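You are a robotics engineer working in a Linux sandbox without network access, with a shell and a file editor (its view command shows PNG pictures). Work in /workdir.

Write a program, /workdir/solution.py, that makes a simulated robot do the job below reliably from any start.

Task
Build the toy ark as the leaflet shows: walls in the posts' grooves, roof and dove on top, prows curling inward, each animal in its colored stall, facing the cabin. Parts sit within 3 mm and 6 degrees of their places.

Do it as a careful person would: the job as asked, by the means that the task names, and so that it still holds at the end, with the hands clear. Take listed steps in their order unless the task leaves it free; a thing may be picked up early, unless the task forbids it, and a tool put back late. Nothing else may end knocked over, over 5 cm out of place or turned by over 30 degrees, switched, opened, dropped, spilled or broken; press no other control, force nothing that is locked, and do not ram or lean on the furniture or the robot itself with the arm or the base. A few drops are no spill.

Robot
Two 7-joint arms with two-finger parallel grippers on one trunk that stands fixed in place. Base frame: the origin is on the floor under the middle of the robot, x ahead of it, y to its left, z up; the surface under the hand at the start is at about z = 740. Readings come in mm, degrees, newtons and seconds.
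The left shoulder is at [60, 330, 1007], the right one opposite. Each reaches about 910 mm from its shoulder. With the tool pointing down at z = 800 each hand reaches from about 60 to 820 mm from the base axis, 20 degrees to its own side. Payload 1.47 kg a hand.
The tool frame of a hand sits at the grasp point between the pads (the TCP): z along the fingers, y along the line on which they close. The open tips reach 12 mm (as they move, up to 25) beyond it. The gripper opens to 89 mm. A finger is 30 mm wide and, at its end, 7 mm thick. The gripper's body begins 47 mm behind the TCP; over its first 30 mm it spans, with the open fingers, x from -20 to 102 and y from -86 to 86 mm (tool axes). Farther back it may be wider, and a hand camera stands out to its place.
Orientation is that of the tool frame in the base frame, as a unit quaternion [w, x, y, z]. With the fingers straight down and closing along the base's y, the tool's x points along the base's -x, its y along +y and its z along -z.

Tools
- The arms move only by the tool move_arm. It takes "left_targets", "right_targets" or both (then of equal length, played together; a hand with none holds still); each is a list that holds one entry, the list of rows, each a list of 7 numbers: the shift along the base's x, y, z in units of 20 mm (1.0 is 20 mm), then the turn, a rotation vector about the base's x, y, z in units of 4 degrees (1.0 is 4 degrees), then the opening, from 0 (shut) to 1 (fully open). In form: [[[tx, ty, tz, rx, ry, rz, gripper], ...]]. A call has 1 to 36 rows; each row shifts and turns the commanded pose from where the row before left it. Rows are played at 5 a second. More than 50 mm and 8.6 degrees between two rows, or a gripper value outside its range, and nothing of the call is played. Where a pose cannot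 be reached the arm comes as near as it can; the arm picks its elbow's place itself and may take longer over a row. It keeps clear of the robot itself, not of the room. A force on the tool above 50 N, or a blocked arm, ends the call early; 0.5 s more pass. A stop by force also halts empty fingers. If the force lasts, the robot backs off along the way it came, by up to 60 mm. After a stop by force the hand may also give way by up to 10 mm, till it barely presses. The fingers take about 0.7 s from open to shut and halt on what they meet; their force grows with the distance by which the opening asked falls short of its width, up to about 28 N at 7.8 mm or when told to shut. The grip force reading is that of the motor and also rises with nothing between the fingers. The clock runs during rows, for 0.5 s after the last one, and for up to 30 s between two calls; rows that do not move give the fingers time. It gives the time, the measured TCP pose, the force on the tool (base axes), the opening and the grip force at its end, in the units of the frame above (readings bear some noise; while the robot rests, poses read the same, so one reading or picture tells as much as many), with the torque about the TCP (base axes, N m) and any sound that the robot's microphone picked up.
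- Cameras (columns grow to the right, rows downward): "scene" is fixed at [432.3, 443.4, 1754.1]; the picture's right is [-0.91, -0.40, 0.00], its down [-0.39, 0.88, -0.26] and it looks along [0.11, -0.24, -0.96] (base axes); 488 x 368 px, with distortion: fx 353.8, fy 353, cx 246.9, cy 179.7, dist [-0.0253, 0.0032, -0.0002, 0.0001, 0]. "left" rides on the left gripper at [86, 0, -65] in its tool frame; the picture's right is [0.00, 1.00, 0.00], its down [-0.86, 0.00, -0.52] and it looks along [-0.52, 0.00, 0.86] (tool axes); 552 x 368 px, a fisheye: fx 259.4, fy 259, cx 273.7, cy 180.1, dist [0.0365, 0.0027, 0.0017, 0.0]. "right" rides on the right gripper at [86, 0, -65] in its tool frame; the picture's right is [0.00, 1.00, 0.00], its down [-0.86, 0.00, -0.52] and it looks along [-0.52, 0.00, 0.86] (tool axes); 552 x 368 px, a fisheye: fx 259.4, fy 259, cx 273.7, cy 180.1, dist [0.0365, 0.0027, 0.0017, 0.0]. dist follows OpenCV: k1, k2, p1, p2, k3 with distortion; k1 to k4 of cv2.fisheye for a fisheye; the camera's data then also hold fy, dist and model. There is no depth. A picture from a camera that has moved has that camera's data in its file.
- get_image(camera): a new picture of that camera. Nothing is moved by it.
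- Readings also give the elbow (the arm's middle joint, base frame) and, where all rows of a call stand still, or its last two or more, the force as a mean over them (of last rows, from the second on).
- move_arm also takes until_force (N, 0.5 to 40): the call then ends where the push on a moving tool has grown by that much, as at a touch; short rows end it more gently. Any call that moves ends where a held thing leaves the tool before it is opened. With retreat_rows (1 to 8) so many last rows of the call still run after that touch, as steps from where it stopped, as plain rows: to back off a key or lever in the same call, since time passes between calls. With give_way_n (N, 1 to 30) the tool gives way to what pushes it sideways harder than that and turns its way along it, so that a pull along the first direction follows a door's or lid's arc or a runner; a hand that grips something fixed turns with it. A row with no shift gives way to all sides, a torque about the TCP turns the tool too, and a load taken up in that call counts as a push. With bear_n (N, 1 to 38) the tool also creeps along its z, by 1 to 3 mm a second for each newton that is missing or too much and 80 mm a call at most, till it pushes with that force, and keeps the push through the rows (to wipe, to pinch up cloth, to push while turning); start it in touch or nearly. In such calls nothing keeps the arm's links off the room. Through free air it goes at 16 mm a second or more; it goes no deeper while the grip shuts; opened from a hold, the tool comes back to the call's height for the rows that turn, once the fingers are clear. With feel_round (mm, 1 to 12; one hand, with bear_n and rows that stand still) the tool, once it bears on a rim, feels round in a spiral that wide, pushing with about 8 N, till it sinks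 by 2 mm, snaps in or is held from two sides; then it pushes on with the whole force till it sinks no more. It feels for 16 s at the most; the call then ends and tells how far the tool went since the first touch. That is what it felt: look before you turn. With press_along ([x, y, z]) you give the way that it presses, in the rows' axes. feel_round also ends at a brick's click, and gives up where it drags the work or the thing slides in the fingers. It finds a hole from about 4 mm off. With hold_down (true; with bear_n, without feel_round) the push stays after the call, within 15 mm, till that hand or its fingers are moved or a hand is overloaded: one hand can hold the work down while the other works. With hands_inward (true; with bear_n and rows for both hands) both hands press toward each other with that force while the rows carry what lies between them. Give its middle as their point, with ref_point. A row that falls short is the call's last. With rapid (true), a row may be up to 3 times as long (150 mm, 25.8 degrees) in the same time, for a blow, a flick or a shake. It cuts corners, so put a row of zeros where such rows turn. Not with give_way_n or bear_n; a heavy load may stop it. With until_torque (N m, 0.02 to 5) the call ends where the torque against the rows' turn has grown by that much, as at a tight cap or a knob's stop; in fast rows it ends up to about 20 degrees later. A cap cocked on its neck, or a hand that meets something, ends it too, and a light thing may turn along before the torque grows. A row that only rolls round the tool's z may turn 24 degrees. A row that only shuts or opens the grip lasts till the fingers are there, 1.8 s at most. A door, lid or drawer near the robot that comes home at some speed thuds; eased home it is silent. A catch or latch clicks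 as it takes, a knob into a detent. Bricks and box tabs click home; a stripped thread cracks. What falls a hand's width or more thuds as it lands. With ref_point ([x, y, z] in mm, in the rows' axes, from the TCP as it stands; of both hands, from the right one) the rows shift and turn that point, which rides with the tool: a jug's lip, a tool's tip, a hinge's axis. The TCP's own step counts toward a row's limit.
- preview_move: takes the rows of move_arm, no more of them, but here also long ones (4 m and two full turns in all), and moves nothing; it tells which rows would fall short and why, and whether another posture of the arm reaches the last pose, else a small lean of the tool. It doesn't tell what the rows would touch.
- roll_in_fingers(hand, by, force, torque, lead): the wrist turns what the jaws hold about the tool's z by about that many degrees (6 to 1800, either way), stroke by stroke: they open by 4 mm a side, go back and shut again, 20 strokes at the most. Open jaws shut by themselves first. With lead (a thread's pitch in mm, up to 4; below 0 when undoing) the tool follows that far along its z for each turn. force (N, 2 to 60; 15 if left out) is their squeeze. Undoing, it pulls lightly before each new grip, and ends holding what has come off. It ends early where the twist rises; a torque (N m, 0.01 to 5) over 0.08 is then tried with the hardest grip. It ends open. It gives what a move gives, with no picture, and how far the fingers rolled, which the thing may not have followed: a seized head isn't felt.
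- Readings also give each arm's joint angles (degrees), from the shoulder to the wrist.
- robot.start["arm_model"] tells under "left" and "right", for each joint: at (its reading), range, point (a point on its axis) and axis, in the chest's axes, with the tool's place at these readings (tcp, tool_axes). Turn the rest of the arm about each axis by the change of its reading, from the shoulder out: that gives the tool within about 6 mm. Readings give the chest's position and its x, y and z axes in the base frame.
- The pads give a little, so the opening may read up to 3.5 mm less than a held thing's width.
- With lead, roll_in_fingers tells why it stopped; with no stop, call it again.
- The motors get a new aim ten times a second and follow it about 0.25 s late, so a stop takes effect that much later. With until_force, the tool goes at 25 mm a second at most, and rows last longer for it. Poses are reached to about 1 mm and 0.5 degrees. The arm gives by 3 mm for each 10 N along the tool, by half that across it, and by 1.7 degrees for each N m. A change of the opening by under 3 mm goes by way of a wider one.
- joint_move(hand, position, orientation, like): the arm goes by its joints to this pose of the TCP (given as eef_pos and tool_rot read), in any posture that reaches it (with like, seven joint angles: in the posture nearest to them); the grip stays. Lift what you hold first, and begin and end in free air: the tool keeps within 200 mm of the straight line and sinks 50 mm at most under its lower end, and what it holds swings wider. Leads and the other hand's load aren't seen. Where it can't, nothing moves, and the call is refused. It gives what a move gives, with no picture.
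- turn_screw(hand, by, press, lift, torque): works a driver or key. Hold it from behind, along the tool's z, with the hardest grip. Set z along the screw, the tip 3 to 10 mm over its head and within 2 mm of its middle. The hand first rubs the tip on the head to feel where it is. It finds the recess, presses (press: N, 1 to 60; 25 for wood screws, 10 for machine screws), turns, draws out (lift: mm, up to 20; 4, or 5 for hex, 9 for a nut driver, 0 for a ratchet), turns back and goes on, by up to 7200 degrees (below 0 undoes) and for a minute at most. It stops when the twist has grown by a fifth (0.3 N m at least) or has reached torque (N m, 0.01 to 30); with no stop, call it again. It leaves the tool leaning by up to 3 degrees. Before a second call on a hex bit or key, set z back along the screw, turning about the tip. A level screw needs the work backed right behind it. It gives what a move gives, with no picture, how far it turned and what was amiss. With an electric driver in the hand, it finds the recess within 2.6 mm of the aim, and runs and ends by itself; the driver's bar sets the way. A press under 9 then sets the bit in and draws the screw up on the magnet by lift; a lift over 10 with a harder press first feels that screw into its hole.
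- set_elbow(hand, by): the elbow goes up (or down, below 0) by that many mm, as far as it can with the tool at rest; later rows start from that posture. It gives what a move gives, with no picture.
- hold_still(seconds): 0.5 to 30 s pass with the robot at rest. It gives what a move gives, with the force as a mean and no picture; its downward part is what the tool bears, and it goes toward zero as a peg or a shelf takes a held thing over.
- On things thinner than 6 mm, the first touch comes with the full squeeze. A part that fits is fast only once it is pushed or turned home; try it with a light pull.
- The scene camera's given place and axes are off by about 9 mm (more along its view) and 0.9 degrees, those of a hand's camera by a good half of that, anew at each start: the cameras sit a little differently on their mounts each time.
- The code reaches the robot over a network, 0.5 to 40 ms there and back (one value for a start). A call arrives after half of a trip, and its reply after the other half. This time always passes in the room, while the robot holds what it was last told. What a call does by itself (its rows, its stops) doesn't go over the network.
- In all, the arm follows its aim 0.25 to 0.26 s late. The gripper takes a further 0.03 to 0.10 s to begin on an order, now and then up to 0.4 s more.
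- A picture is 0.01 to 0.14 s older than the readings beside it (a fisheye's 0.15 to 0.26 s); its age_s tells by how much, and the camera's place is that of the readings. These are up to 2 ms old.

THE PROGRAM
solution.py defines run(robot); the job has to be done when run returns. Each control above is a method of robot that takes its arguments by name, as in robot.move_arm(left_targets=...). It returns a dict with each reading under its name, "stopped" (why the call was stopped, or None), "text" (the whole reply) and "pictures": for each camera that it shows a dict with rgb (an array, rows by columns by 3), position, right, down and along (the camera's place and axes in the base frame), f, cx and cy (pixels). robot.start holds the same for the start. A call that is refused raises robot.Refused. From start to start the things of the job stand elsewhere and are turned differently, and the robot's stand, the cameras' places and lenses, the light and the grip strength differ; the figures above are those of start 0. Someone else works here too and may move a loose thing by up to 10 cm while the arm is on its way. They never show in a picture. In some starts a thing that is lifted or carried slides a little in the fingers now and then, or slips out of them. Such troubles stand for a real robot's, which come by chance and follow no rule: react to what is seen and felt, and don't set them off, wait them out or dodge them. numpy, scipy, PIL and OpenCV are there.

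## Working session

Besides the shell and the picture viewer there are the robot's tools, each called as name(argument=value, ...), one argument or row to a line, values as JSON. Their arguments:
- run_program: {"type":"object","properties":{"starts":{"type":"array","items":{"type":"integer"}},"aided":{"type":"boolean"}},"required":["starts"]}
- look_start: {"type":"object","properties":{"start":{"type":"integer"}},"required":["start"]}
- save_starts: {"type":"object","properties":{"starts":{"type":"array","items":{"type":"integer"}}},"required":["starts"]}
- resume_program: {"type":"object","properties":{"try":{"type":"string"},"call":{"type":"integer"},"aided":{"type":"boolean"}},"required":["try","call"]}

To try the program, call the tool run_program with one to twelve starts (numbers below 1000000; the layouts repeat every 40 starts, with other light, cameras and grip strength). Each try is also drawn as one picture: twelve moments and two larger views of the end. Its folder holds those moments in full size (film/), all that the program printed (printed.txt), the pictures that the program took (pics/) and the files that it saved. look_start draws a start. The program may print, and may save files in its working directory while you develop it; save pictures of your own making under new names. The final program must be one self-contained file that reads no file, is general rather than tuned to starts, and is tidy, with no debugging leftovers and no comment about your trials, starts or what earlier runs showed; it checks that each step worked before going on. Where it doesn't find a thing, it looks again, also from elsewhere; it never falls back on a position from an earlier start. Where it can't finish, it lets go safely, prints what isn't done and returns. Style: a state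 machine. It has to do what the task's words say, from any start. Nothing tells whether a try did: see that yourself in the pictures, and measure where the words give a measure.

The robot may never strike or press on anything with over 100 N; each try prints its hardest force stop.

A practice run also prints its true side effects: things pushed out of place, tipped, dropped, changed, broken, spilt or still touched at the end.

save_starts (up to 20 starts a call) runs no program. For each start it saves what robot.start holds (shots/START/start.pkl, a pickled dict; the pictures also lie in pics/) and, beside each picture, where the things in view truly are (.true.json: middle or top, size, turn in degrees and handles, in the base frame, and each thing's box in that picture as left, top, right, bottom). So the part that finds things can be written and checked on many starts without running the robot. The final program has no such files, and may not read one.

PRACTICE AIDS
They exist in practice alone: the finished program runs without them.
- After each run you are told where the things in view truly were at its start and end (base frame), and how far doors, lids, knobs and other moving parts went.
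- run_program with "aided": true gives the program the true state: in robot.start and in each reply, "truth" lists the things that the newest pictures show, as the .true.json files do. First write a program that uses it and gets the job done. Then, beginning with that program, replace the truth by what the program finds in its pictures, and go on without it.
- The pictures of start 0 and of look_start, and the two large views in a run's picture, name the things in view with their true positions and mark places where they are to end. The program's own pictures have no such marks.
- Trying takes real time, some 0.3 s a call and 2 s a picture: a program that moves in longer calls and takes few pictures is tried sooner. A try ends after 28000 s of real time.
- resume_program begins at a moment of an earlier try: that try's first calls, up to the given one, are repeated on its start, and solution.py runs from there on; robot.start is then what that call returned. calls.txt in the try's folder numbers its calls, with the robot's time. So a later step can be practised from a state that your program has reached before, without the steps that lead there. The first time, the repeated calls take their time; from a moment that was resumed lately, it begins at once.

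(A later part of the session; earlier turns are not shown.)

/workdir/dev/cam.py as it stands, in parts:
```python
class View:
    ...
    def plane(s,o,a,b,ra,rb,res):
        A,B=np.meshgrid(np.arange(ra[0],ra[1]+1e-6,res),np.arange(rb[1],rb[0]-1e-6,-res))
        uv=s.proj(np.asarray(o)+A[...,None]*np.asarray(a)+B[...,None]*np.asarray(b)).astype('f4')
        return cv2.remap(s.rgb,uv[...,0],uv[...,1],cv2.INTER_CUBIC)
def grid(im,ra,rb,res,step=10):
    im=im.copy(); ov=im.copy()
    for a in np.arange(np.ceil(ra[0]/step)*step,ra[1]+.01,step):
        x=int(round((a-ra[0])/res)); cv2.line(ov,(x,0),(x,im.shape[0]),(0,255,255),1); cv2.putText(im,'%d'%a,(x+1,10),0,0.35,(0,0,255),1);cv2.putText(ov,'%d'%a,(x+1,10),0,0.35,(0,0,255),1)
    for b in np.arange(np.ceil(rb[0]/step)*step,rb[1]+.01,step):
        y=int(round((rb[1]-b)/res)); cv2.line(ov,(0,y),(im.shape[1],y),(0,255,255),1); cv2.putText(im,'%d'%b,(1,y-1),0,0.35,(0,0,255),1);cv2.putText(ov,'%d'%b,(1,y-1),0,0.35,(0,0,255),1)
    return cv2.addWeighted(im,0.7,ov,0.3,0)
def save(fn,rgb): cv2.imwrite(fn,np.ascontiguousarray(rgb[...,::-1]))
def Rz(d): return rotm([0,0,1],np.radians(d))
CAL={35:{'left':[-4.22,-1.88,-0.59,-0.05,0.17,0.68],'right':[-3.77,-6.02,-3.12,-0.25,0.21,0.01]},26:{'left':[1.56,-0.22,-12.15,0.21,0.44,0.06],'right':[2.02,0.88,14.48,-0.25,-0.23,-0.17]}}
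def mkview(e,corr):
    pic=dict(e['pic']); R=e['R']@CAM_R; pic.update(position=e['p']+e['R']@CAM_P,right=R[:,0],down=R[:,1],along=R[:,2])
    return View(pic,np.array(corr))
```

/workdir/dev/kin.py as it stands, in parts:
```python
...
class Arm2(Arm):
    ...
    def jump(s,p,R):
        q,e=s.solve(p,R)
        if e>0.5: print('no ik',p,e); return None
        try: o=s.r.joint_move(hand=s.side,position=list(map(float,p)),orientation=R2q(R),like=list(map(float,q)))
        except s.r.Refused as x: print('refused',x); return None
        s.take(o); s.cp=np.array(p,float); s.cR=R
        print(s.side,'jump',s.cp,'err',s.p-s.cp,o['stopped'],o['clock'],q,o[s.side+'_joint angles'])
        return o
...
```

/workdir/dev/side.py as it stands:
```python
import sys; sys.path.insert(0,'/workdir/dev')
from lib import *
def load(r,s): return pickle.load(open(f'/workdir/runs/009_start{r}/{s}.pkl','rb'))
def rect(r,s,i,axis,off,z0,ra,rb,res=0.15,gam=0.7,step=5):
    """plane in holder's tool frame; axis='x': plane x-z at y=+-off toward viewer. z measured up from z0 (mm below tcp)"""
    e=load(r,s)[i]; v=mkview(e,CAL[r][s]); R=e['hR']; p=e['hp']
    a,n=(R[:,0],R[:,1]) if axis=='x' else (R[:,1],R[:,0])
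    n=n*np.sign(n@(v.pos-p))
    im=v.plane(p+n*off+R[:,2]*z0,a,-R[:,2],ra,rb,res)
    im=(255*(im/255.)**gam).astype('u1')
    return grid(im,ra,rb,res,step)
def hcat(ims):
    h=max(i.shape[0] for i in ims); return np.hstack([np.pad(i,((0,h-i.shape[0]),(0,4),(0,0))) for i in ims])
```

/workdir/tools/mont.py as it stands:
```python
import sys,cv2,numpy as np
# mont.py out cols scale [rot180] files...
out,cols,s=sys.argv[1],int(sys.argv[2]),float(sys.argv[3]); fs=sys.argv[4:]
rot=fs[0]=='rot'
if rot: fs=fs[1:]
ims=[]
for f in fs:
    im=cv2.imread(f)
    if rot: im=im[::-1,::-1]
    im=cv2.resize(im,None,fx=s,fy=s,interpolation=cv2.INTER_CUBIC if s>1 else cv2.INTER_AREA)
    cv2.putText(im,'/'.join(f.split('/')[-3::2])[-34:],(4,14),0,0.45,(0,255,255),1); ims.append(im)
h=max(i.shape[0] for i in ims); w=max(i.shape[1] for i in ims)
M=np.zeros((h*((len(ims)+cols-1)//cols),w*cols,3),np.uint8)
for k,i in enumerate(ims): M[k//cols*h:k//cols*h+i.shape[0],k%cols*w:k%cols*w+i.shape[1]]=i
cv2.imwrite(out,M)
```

run_program(
  starts=[17,35,26],
  aided=true,
)

```text
start 17: the program crashed; ended at 7 s after 3 calls; force stops 0; side effects: none; picture: runs/010_start17/film.png
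truly, at the start (base frame, mm): ark hull middle [766.0, -13.0, 767.0], turned -94.0 degrees; grooved post middle [480.0, 313.0, 783.0], turned -78.0 degrees; grooved post middle [515.0, 202.0, 783.0], turned 4.0 degrees; grooved post middle [520.0, 365.0, 783.0], turned -14.0 degrees; grooved post middle [587.0, 257.0, 783.0], turned 64.0 degrees; door wall middle [725.0, 296.0, 782.0], turned 0.0 degrees; window wall middle [725.0, 372.0, 782.0], turned 0.0 degrees; end wall middle [725.0, 334.0, 782.0], turned 0.0 degrees; end wall middle [725.0, 258.0, 782.0], turned 0.0 degrees; ark roof middle [874.0, -356.0, 765.0], turned -77.0 degrees; curled prow middle [537.0, -349.0, 781.0], turned -90.0 degrees; curled prow middle [653.0, -349.0, 781.0], turned -90.0 degrees; wooden dove middle [513.0, -190.0, 765.0], turned -109.0 degrees; wooden sheep middle [572.0, -35.0, 759.0], turned -114.0 degrees; wooden sheep middle [614.0, 197.0, 759.0], turned -4.0 degrees; wooden giraffe middle [643.0, 287.0, 780.0], turned -120.0 degrees
truly, at the end (base frame, mm): ark hull middle [766.0, -13.0, 767.0], turned -94.0 degrees; grooved post middle [480.0, 313.0, 783.0], turned -78.0 degrees; grooved post middle [515.0, 202.0, 783.0], turned 4.0 degrees; grooved post middle [520.0, 365.0, 783.0], turned -14.0 degrees; grooved post middle [587.0, 257.0, 783.0], turned 64.0 degrees; door wall middle [725.0, 296.0, 782.0], turned 0.0 degrees; window wall middle [725.0, 372.0, 782.0], turned 0.0 degrees; end wall middle [725.0, 334.0, 782.0], turned 0.0 degrees; end wall middle [725.0, 258.0, 782.0], turned 0.0 degrees; ark roof middle [874.0, -356.0, 765.0], turned -77.0 degrees; curled prow middle [537.0, -349.0, 781.0], turned -90.0 degrees; curled prow middle [653.0, -349.0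, 781.0], turned -90.0 degrees; wooden dove middle [513.0, -190.0, 765.0], turned -109.0 degrees; wooden sheep middle [572.0, -35.0, 759.0], turned -114.0 degrees; wooden sheep middle [614.0, 197.0, 759.0], turned -4.0 degrees; wooden giraffe middle [643.0, 287.0, 780.0], turned -120.0 degrees
left jump [ 420.  400. 1050.] err [ 0.  -0.1  0. ] None 3.6 [-11.03 -21.82   0.03 124.85   0.01  76.97 -11.01] [-12.8, -22.0, 1.6, 125.1, 0.4, 76.8, -11.6]
right jump [ 420. -400. 1050.] err [ 0.2 -0.6 -0.9] None 6.9 [-11.02 -21.82   0.03 124.85   0.01  76.98 -11.  ] [-11.2, -21.8, 0.1, 125.0, 0.0, 76.8, -11.0]
hull [766.0, -13.0, 767.0] -94.0 0
Traceback (most recent call last):
  File "solution.py", line 100, in run
    S=H+Rz(yaw)@[-a.sg*144,-21,0]
        ^^
NameError: name 'Rz' is not defined. Did you mean: 'R'?

start 35: the program ran to its end; ended at 76 s after 53 calls; force stops 0; side effects: none; picture: runs/010_start35/film.png
truly, at the start (base frame, mm): ark hull middle [664.0, -46.0, 767.0], turned -91.0 degrees; grooved post middle [492.0, 336.0, 783.0], turned -86.0 degrees; grooved post middle [471.0, 246.0, 783.0], turned 26.0 degrees; grooved post middle [544.0, 303.0, 783.0], turned -12.0 degrees; grooved post middle [544.0, 259.0, 783.0], turned 81.0 degrees; door wall middle [675.0, 246.0, 782.0], turned 0.0 degrees; window wall middle [675.0, 322.0, 782.0], turned 0.0 degrees; end wall middle [675.0, 284.0, 782.0], turned 0.0 degrees; end wall middle [675.0, 208.0, 782.0], turned 0.0 degrees; ark roof middle [783.0, -343.0, 765.0], turned -32.0 degrees; curled prow middle [487.0, -399.0, 781.0], turned -90.0 degrees; curled prow middle [603.0, -399.0, 781.0], turned -90.0 degrees; wooden dove middle [507.0, -283.0, 765.0], turned 74.0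 degrees; wooden sheep middle [488.0, 157.0, 759.0], turned -12.0 degrees; wooden sheep middle [442.0, -411.0, 759.0], turned 166.0 degrees; wooden giraffe middle [457.0, 77.0, 780.0], turned -171.0 degrees
truly, at the end (base frame, mm): ark hull middle [664.0, -46.0, 767.0], turned -91.0 degrees; grooved post middle [492.0, 336.0, 783.0], turned -86.0 degrees; grooved post middle [471.0, 246.0, 783.0], turned 26.0 degrees; grooved post middle [544.0, 303.0, 783.0], turned -12.0 degrees; grooved post middle [544.0, 259.0, 783.0], turned 81.0 degrees; door wall middle [675.0, 246.0, 782.0], turned 0.0 degrees; window wall middle [675.0, 322.0, 782.0], turned 0.0 degrees; end wall middle [675.0, 284.0, 782.0], turned 0.0 degrees; end wall middle [675.0, 208.0, 782.0], turned 0.0 degrees; ark roof middle [783.0, -343.0, 765.0], turned -32.0 degrees; curled prow middle [487.0, -399.0, 781.0], turned -90.0 degrees; curled prow middle [603.0, -399.0, 781.0], turned -90.0 degrees; wooden dove middle [507.0, -283.0, 765.0], turned 74.0 degrees; wooden sheep middle [488.0, 157.0, 759.0], turned -12.0 degrees; wooden sheep middle [442.0, -411.0, 759.0], turned 166.0 degrees; wooden giraffe middle [457.0, 77.0, 780.0], turned -171.0 degrees
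.  ] err [ 0.94 -0.89  0.6 ] [0.25 0.05 0.35] None t 45.0 [-18.4, 1.6, 3.3, 144.5, 0.2, 34.1, 88.4]
  snap sheep settle [-0.4 -0.1 -0.5] cam in tool [ 86.81   0.59 -65.45] [-0.52 -0.    0.86]
right go [ 437.16 -430.41  900.  ] err [0.64 0.51 0.8 ] [ 0.16 -0.02  0.19] None t 47.1 [-18.1, -10.0, 3.1, 139.4, 1.0, 50.6, 88.1]
right jump [ 467. -399.  930.] err [ 0.4 -0.2  0.2] None 49.5 [ -9.38  -8.29  -0.24 132.32  -0.04  55.96 170.41] [-11.3, -8.3, 1.7, 132.4, 0.1, 55.8, 170.4]
right go [ 467. -399.  840.] err [-0.2 -1.7 -0.6] [-0.23 -0.11  0.11] None t 50.6 [-11.4, 0.9, 1.6, 139.2, -0.3, 39.8, 170.4]
  snap prow settle [-0.5  0.2 -0.6] cam in tool [ 86.67  -0.29 -65.37] [-0.52  0.    0.86]
right go [ 467. -399.  930.] err [-0.6  0.4  0.3] [-0.23 -0.23  0.  ] None t 52.8 [-11.2, -8.6, 1.7, 132.7, 0.1, 55.7, 170.3]
right jump [ 507. -399.  930.] err [-0.1  0.2  0. ] None 57.0 [ -8.84  -0.94   0.06 124.33  -0.    56.6   -8.78] [-4.0, -0.9, -4.7, 124.3, -0.1, 56.6, -8.5]
right go [ 507. -399.  840.] err [-0.6  0.8 -1.6] [ 0.11  0.11 -0.34] None t 58.1 [-4.1, 7.7, -4.6, 130.8, 1.0, 41.7, -9.1]
  snap prow settle [-0.1  0.   0.2] cam in tool [ 85.97   0.48 -65.77] [-0.52 -0.    0.86]
right go [ 507. -399.  930.] err [-0.7 -0.4  0. ] [ 0.    0.   -0.34] None t 60.3 [-4.1, -1.1, -4.7, 124.5, -0.1, 56.6, -8.4]
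right jump [ 420. -400. 1050.] err [0.1 0.3 0.5] None 61.5 [-11.04 -21.87   0.02 124.85   0.01  77.01 -11.01] [-10.6, -22.0, -0.3, 125.0, -0.1, 76.8, -10.6]
left jump [453.87  96.75 935.  ] err [ 0.03 -0.15 -0.6 ] None 65.0 [ 30.7   -0.26  -0.07 122.69  -0.    57.57 129.64] [23.2, 0.0, 7.4, 122.5, 0.0, 57.8, 129.4]
left go [453.87  96.75 845.  ] err [2.73 0.25 0.  ] [ 0.    0.   -0.24] None t 66.2 [29.0, 8.2, 1.4, 128.8, -0.4, 43.0, 129.5]
  snap giraffe settle [-0.1  0.1 -0.1] cam in tool [ 86.41   0.75 -66.02] [-0.52 -0.    0.86]
left go [453.87  96.75 935.  ] err [ 1.93 -0.45 -0.9 ] [ 0.01 -0.16 -0.24] None t 68.3 [28.8, 0.0, 1.8, 122.6, -0.1, 57.3, 129.5]
left jump [460.13  57.25 935.  ] err [-0.23 -0.05 -0.1 ] None 72.5 [ 34.76   4.6   -0.5  116.9    0.04  58.5  -46.75] [26.1, 4.6, 8.5, 116.9, -1.0, 58.6, -45.9]
left go [460.13  57.25 845.  ] err [-0.03 -1.65  0.2 ] [0.16 0.01 0.08] None t 73.6 [26.2, 12.5, 8.5, 123.1, -2.8, 44.7, -44.4]
  snap giraffe settle [0.  0.2 0.2] cam in tool [ 86.34  -0.97 -65.51] [-0.52  0.    0.85]
left go [460.13  57.25 935.  ] err [ 1.87 -0.25  0.4 ] [ 0.09 -0.07  0.08] None t 75.9 [25.4, 5.0, 9.1, 116.5, -1.1, 58.6, -45.9]

start 26: the program ran to its end; ended at 62 s after 47 calls; force stops 0; side effects: none; picture: runs/010_start26/film.png
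truly, at the start (base frame, mm): ark hull middle [684.0, 38.0, 767.0], turned 84.0 degrees; grooved post middle [578.0, 398.0, 783.0], turned -63.0 degrees; grooved post middle [478.0, 391.0, 783.0], turned -7.0 degrees; grooved post middle [568.0, 444.0, 783.0], turned 5.0 degrees; grooved post middle [464.0, 282.0, 783.0], turned 65.0 degrees; door wall middle [675.0, 346.0, 782.0], turned 0.0 degrees; window wall middle [675.0, 422.0, 782.0], turned 0.0 degrees; end wall middle [675.0, 384.0, 782.0], turned 0.0 degrees; end wall middle [675.0, 308.0, 782.0], turned 0.0 degrees; ark roof middle [831.0, -304.0, 765.0], turned -74.0 degrees; curled prow middle [487.0, -299.0, 781.0], turned -90.0 degrees; curled prow middle [603.0, -299.0, 781.0], turned -90.0 degrees; wooden dove middle [551.0, -101.0, 765.0], turned -53.0 degrees; wooden sheep middle [804.0, 315.0, 759.0], turned -145.0 degrees; wooden sheep middle [476.0, -367.0, 759.0], turned -57.0 degrees; wooden giraffe middle [540.0, -43.0, 780.0], turned 123.0 degrees
truly, at the end (base frame, mm): ark hull middle [684.0, 38.0, 767.0], turned 84.0 degrees; grooved post middle [578.0, 398.0, 783.0], turned -63.0 degrees; grooved post middle [478.0, 391.0, 783.0], turned -7.0 degrees; grooved post middle [568.0, 444.0, 783.0], turned 5.0 degrees; grooved post middle [464.0, 282.0, 783.0], turned 65.0 degrees; door wall middle [675.0, 346.0, 782.0], turned 0.0 degrees; window wall middle [675.0, 422.0, 782.0], turned 0.0 degrees; end wall middle [675.0, 384.0, 782.0], turned 0.0 degrees; end wall middle [675.0, 308.0, 782.0], turned 0.0 degrees; ark roof middle [831.0, -304.0, 765.0], turned -74.0 degrees; curled prow middle [487.0, -299.0, 781.0], turned -90.0 degrees; curled prow middle [603.0, -299.0,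 781.0], turned -90.0 degrees; wooden dove middle [551.0, -101.0, 765.0], turned -53.0 degrees; wooden sheep middle [804.0, 315.0, 759.0], turned -145.0 degrees; wooden sheep middle [476.0, -367.0, 759.0], turned -57.0 degrees; wooden giraffe middle [540.0, -43.0, 780.0], turned 123.0 degrees
3, 0.3, 59.0, -8.2]
left go [538.11 441.39 875.  ] err [-0.31 -1.29  0.5 ] [-0.12  0.22  0.04] None t 27.5 [-11.1, 10.3, -1.9, 120.1, 0.6, 49.7, -8.3]
  snap post 568 444 5 settle [-0.1  0.   0.3] cam in tool [ 86.04   0.8  -66.08] [-0.52  0.    0.86]
left go [538.11 441.39 935.  ] err [-1.91  1.31  0.7 ] [-0.11 -0.    0.04] None t 29.5 [-11.2, 5.5, -2.2, 115.7, 0.3, 58.9, -8.5]
left jump [451.32 254.81 935.  ] err [-0.02 -0.21  0.2 ] None 32.0 [ 10.67 -11.38   0.19 134.61   0.05  56.76  75.84] [8.0, -11.4, 2.8, 134.6, 0.8, 56.8, 75.5]
left go [451.32 254.81 875.  ] err [-0.02  2.79  0.5 ] [0.   0.   0.09] None t 32.9 [7.6, -6.0, 2.9, 139.9, 0.4, 46.1, 75.3]
  snap post 464 282 65 settle [-0.1  0.1 -0.2] cam in tool [ 85.38   0.35 -65.99] [-0.52 -0.    0.86]
left go [451.32 254.81 935.  ] err [ 1.18  1.89 -1.3 ] [-0.1  -0.06  0.09] None t 34.9 [7.5, -11.2, 3.0, 134.6, 0.7, 56.5, 75.1]
left jump [660. 365. 900.] err [-0.4  0.3  0. ] None 39.0 [ -4.13  28.6    0.98  89.4   -0.53  62.   -93.01] [-5.3, 28.6, 2.4, 89.4, -1.2, 62.1, -92.8]
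  snap rack settle [ 0.5 -0.2  0. ] cam in tool [ 87.39   0.15 -65.85] [-0.52 -0.    0.86]
left jump [660. 365. 900.] err [-0.1 -0.1 -0.3] None 42.5 [-3.37 28.6   0.03 89.4  -0.01 62.   -3.33] [-2.5, 28.6, -1.1, 89.5, 0.7, 61.9, -3.8]
  snap rack settle [0.  0.2 0.2] cam in tool [ 86.2    1.26 -65.7 ] [-0.52 -0.    0.86]
left jump [660. 365. 900.] err [ 0.  -0.1 -0.5] None 46.1 [-3.61 28.6   0.33 89.4  -0.18 62.   86.77] [-1.6, 28.5, -2.2, 89.6, 1.3, 61.8, 85.8]
  snap rack settle [0.  0.2 0.2] cam in tool [ 85.41  -0.15 -65.82] [-0.52 -0.    0.86]
left jump [ 420.  400. 1050.] err [-0.6 -0.1  0.1] None 49.8 [-11.04 -21.84   0.03 124.89   0.02  76.96 -11.01] [-10.4, -22.1, -0.5, 125.1, -0.2, 76.9, -11.0]
right jump [ 545. -299.  900.] err [0.5 1.2 0. ] None 52.7 [  3.46   7.42   0.21 119.56  -0.04  53.02  93.69] [-1.1, 7.5, 5.0, 119.5, -0.7, 53.0, 94.3]
  snap holder settle [ 0.   0.  -0.3] cam in tool [ 85.82   0.7  -65.34] [-0.52 -0.    0.86]
right jump [ 545. -299.  900.] err [ 0.4 -0.2 -0.2] None 57.0 [  3.69   7.41  -0.03 119.57   0.    53.02   3.66] [0.3, 7.6, 3.5, 119.4, -0.6, 53.2, 4.1]
  snap holder settle [0.  0.1 0.1] cam in tool [ 85.97  -0.4  -65.47] [-0.52 -0.    0.86]
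right jump [ 545. -299.  900.] err [ 0.4 -0.2  0. ] None 60.6 [  3.91   7.41  -0.26 119.57   0.04  53.02 -86.37] [1.7, 7.4, 2.1, 119.5, -0.5, 53.0, -86.0]
  snap holder settle [ 0.   0.1 -0.1] cam in tool [ 87.01  -0.43 -65.52] [-0.52 -0.    0.86]
```

```bash
cd /workdir; sed -i 's/^        print(s.side/        0 and print(s.side/; s/^        print(.  snap/        0 and print('"'"'  snap/' dev/base.py dev/kin.py; cat dev/base.py dev/kin.py dev/cam.py dev/e7.py > solution.py; grep -n "print" solution.py | head; cat > /tmp/m3.py <<'E'
import sys; sys.path.insert(0,'/workdir/dev')
from side import *
def tv(r,s,i,c,yaw,off,ra,rb,res=.13,gam=.7):
    e=pickle.load(open(f'/workdir/runs/010_start{r}/{s}.pkl','rb'))[i]; v=mkview(e,CAL[r][s]); R=Rz(yaw); p=np.array([*c,740.])
    n=R[:,1]*np.sign(R[:,1]@(v.pos-p))
    im=v.plane(p+n*off,R[:,0],[0,0,1.],ra,rb,res); im=(255*(im/255.)**gam).astype('u1'); return grid(im,ra,rb,res,5)
rows=[]
for k in (0,1):
    rows.append(hcat([tv(26,'right',k,(510,-208),104,7,(-30,30),(-5,60)),tv(35,'right',2+k,(531,-87.5),103,7,(-30,30),(-5,60)),tv(35,'right',4+k,(442,-411),166,7,(-30,30),(-5,60)),tv(35,'right',k,(507,-283),74,6,(-30,30),(-5,60))]))
save('view/a.png',np.vstack(rows))
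save('view/b.png',hcat([tv(35,'right',6+k,(487,-399),-90,7,(-25,25),(-5,90),.11) for k in(0,1)]+[tv(35,'left',k,(457,77),-171,7,(-30,30),(-5,90),.11) for k in(0,1)]))
E
python /tmp/m3.py
```

```text
3:np.set_printoptions(precision=2, suppress=True, linewidth=160)
25:        0 and print(s.side,'go',np.array(p),'err',s.p-s.cp,Rot.from_matrix(s.R@R.T).as_rotvec(degrees=True),o['stopped'],'t',o['clock'],o[s.side+'_joint angles'])
76:        if e>0.5: print('no ik',p,e); return None
78:        except s.r.Refused as x: print('refused',x); return None
80:        0 and print(s.side,'jump',s.cp,'err',s.p-s.cp,o['stopped'],o['clock'],q,o[s.side+'_joint angles'])
85:        0 and print('  snap',tag,'settle',s.p-p0,'cam in tool',s.R.T@(pic['position']-s.p),s.R.T@pic['along'])
134:        t=[t for t in robot.get_image(camera='scene')['truth'] if t['name']=='ark hull'][0]; print('hull',t['centre'],t['yaw'],t['tilt']); return np.array([*t['centre'][:2],794.]),t['yaw']
146:            o=a.go(p+[0,0,-15],Rg,step=4,until_force=3); print('depth',a.p-p,o[a.side+'_force'])
149:                o=a.go(a.cp+[-15,0,0],Rg,step=5); print('pull',o[a.side+'_force'],o[a.side+'_wrist_torque'])
159:            if t['name'] in('wooden sheep','wooden giraffe','wooden dove'): print(t)
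```

run_program(
  starts=[17],
  aided=true,
)

```text
start 17: the program ran to its end; ended at 72 s after 59 calls; force stops 0; side effects: none; picture: runs/011_start17/film.png
truly, at the start (base frame, mm): ark hull middle [766.0, -13.0, 767.0], turned -94.0 degrees; grooved post middle [480.0, 313.0, 783.0], turned -78.0 degrees; grooved post middle [515.0, 202.0, 783.0], turned 4.0 degrees; grooved post middle [520.0, 365.0, 783.0], turned -14.0 degrees; grooved post middle [587.0, 257.0, 783.0], turned 64.0 degrees; door wall middle [725.0, 296.0, 782.0], turned 0.0 degrees; window wall middle [725.0, 372.0, 782.0], turned 0.0 degrees; end wall middle [725.0, 334.0, 782.0], turned 0.0 degrees; end wall middle [725.0, 258.0, 782.0], turned 0.0 degrees; ark roof middle [874.0, -356.0, 765.0], turned -77.0 degrees; curled prow middle [537.0, -349.0, 781.0], turned -90.0 degrees; curled prow middle [653.0, -349.0, 781.0], turned -90.0 degrees; wooden dove middle [513.0, -190.0, 765.0], turned -109.0 degrees; wooden sheep middle [572.0, -35.0, 759.0], turned -114.0 degrees; wooden sheep middle [614.0, 197.0, 759.0], turned -4.0 degrees; wooden giraffe middle [643.0, 287.0, 780.0], turned -120.0 degrees
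truly, at the end (base frame, mm): ark hull middle [695.0, -15.0, 767.0], turned -94.0 degrees; grooved post middle [480.0, 313.0, 783.0], turned -78.0 degrees; grooved post middle [515.0, 202.0, 783.0], turned 4.0 degrees; grooved post middle [587.0, 257.0, 783.0], turned 64.0 degrees; door wall middle [725.0, 296.0, 782.0], turned 0.0 degrees; window wall middle [725.0, 372.0, 782.0], turned 0.0 degrees; end wall middle [725.0, 334.0, 782.0], turned 0.0 degrees; end wall middle [725.0, 258.0, 782.0], turned 0.0 degrees; ark roof middle [874.0, -356.0, 765.0], turned -77.0 degrees; curled prow middle [537.0, -349.0, 781.0], turned -90.0 degrees; curled prow middle [653.0, -349.0, 781.0], turned -90.0 degrees; wooden dove middle [513.0, -190.0, 765.0], turned -109.0 degrees; wooden sheep middle [572.0, -35.0, 759.0], turned -114.0 degrees; wooden sheep middle [614.0, 197.0, 759.0], turned -4.0 degrees; wooden giraffe middle [643.0, 287.0, 780.0], turned -120.0 degrees; wooden giraffe middle [623.0, -195.0, 780.0], turned 180.0 degrees
hull [766.0, -13.0, 767.0] -94.0 0
depth [-0.5   0.01 -6.56] [0.1, -0.1, 0.7]
pull [2.1, -0.2, 1.4] [-0.03, -0.09, 0.01]
pull [2.1, -0.9, 0.1] [-0.01, -0.02, 0.03]
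pull [2.0, -1.1, -0.3] [0.01, -0.06, 0.0]
hull [748.0, -10.0, 767.0] -84.0 0
depth [ 0.01  0.23 -6.53] [0.3, 0.1, 0.9]
pull [0.8, -0.1, 0.3] [0.01, -0.07, -0.02]
pull [1.6, -0.6, 0.5] [0.03, 0.0, -0.02]
pull [2.2, -1.2, 0.7] [0.01, 0.0, -0.06]
hull [730.0, -14.0, 767.0] -94.0 0
depth [ 0.09 -0.2  -6.63] [-0.3, 0.1, 1.0]
pull [1.9, -1.3, 2.3] [-0.01, -0.06, -0.01]
pull [1.0, -1.1, -0.5] [-0.03, -0.05, 0.04]
pull [2.2, -0.7, 1.0] [0.0, -0.03, 0.05]
hull [712.0, -11.0, 767.0] -84.0 0
depth [ 0.11 -0.38 -6.56] [0.2, -1.0, -0.5]
pull [1.0, -0.7, 0.4] [-0.01, -0.07, -0.02]
pull [1.6, -0.4, 0.3] [-0.01, -0.02, -0.02]
pull [1.3, 0.6, -0.1] [0.03, 0.0, -0.03]
hull [695.0, -15.0, 767.0] -94.0 0
```

View /workdir/view/a.png

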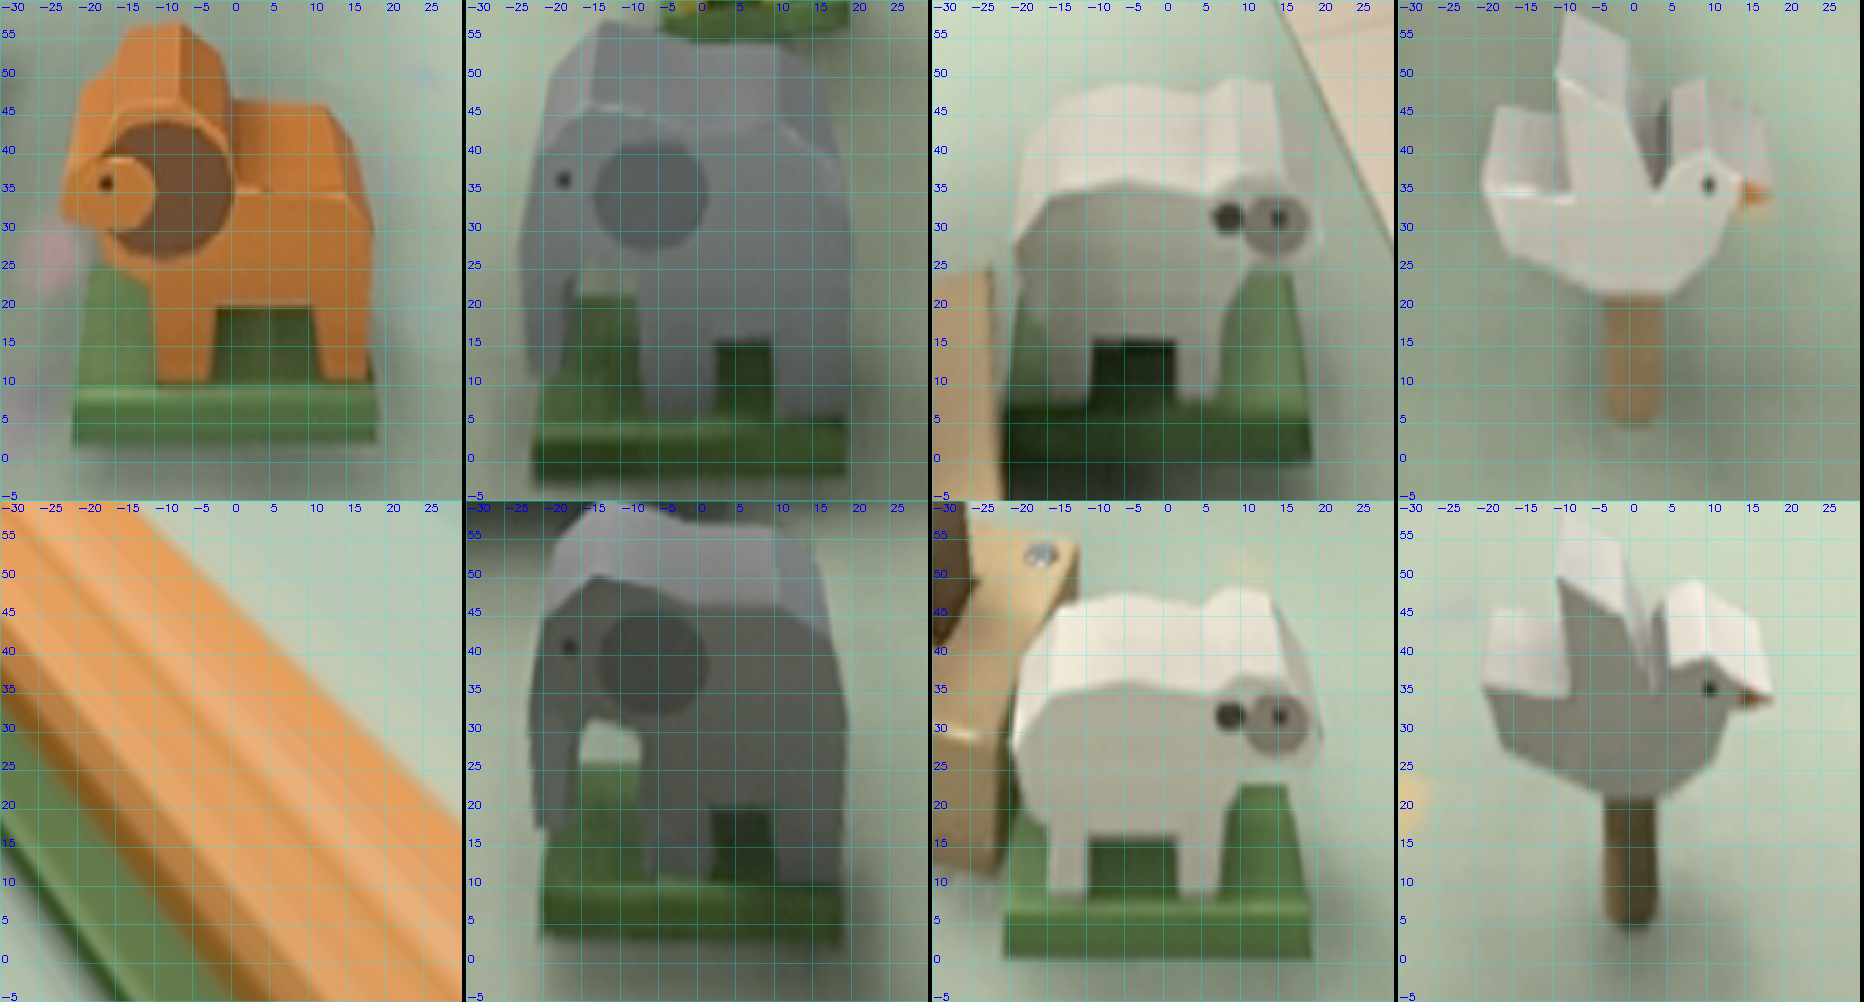

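View /workdir/view/b.png

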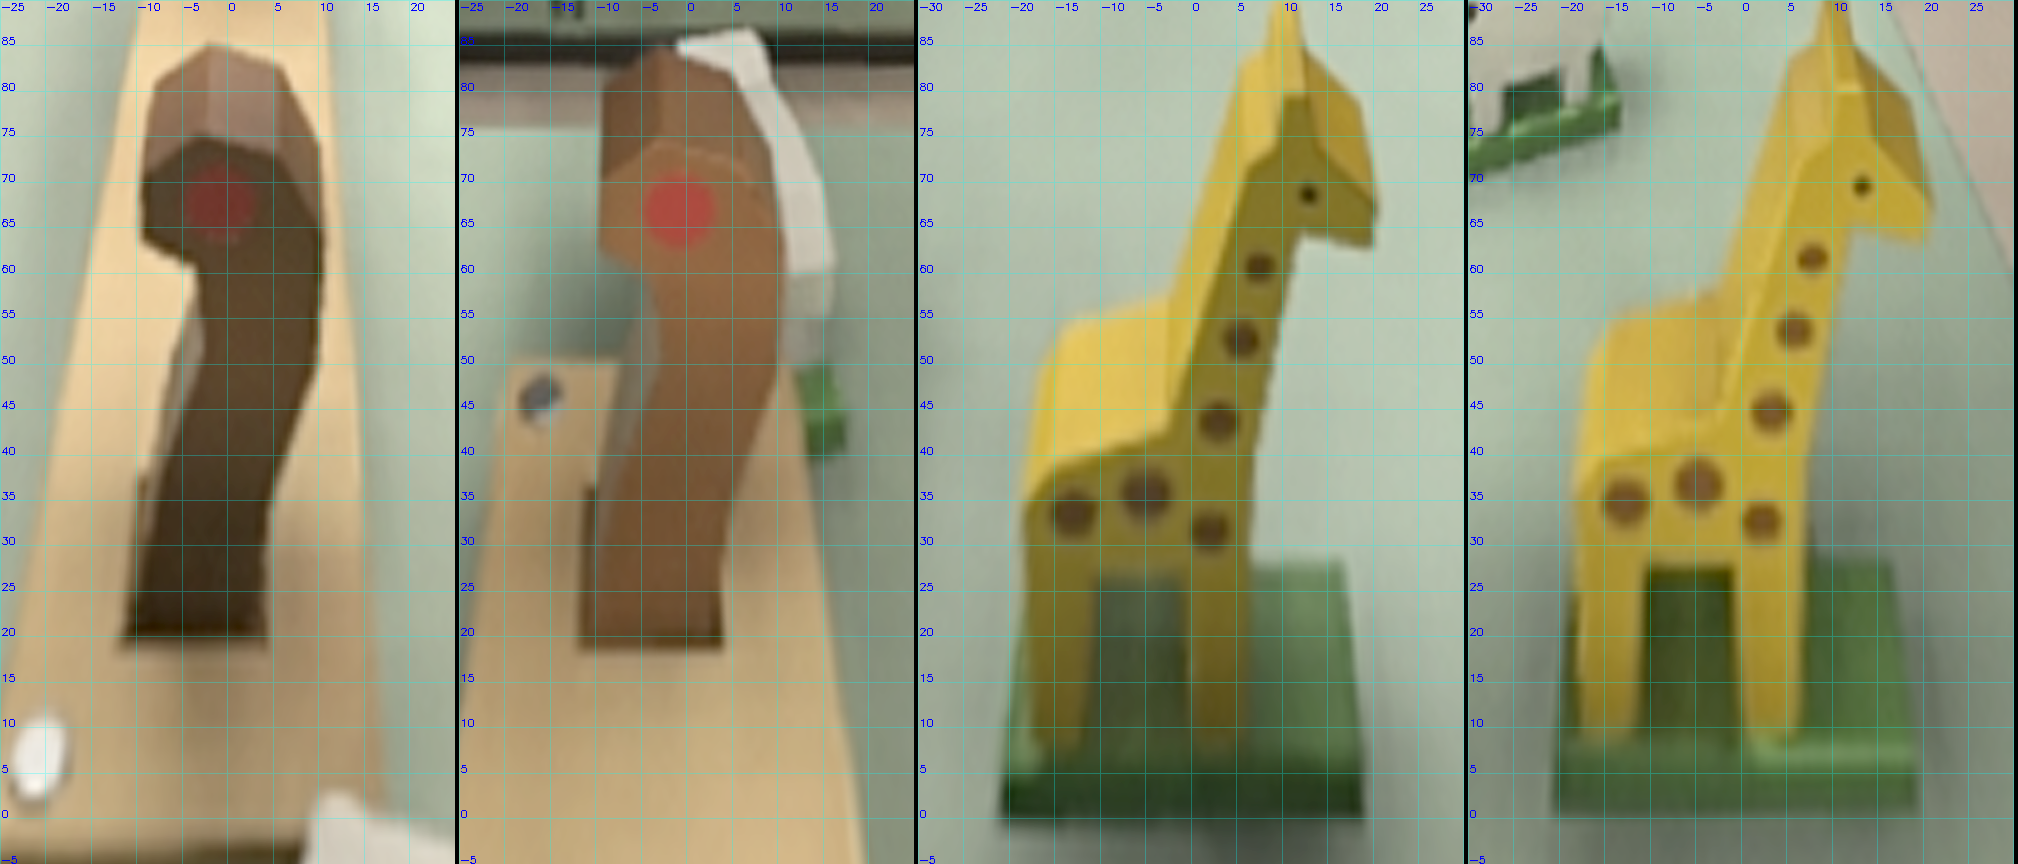

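```bash
cd /workdir; python tools/mont.py view/c.png 4 0.9 runs/010_start26/pics/*_left.png runs/010_start26/pics/*_right.png; ls runs/010_start26/pics/*.png
```

```text
runs/010_start26/pics/000_left.png
runs/010_start26/pics/000_right.png
runs/010_start26/pics/000_scene.png
runs/010_start26/pics/007_right.png
runs/010_start26/pics/015_left.png
runs/010_start26/pics/021_left.png
runs/010_start26/pics/026_left.png
runs/010_start26/pics/032_left.png
runs/010_start26/pics/038_left.png
runs/010_start26/pics/041_left.png
runs/010_start26/pics/045_left.png
runs/010_start26/pics/050_right.png
runs/010_start26/pics/054_right.png
runs/010_start26/pics/057_right.png
```

View /workdir/view/c.png

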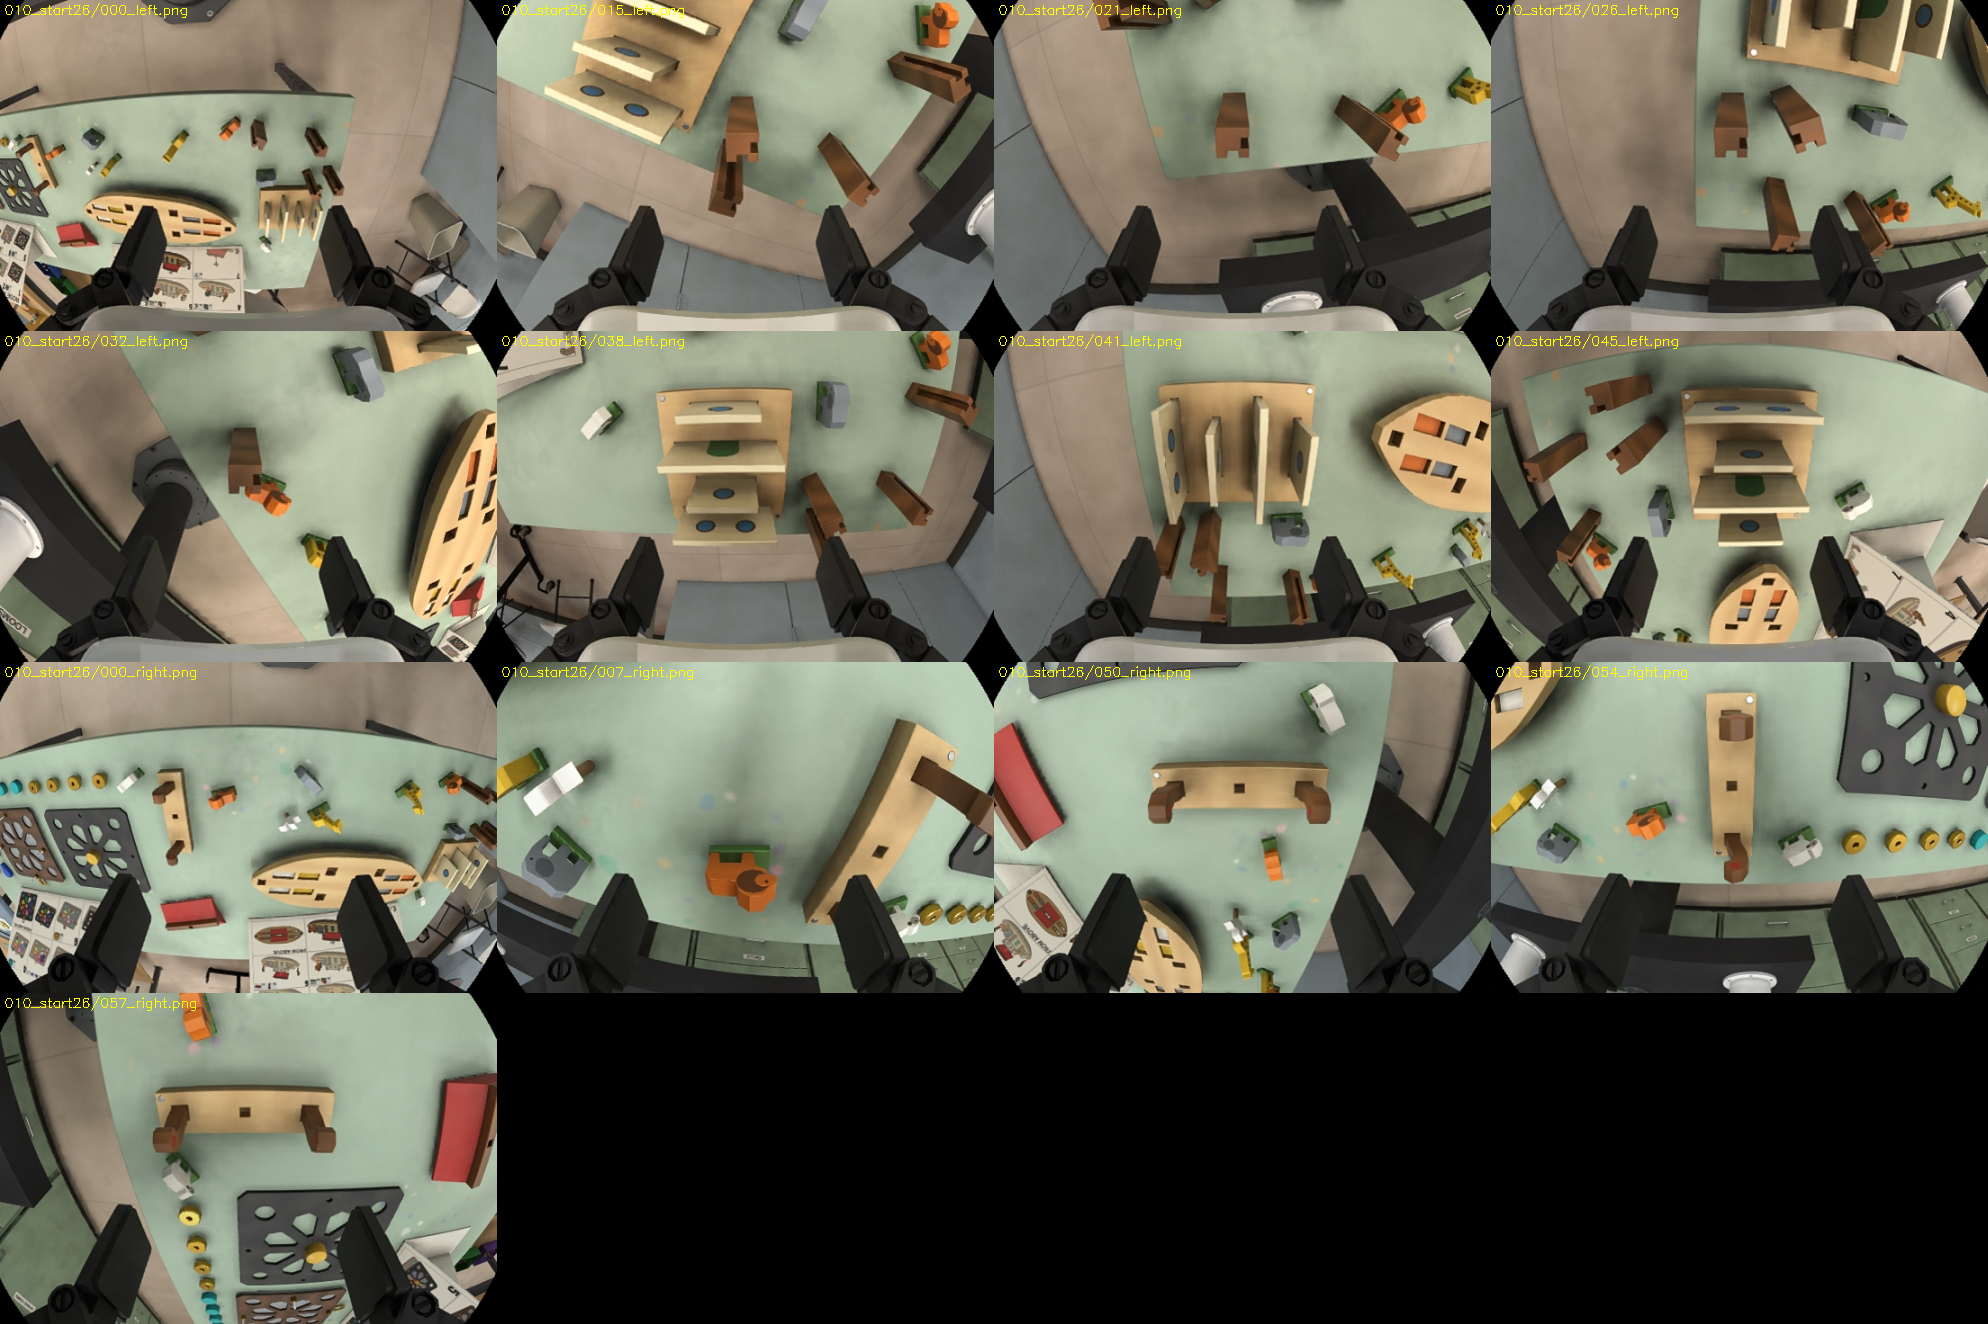

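```bash
cd /workdir; cat > /tmp/m4.py <<'E'
import sys; sys.path.insert(0,'/workdir/dev')
from side import *
L=load(35,'left')
ims=[cv2.resize(L[i]['pic']['rgb'][60:330,110:450],None,fx=2.6,fy=2.6,interpolation=cv2.INTER_CUBIC) for i in (16,17,18,19)]
ims=[(255*(i/255.)**.7).astype('u1') for i in ims]
save('view/a.png',np.vstack([hcat(ims[:2]),hcat(ims[2:])]))
E
python /tmp/m4.py
```

```text
(no output)
```

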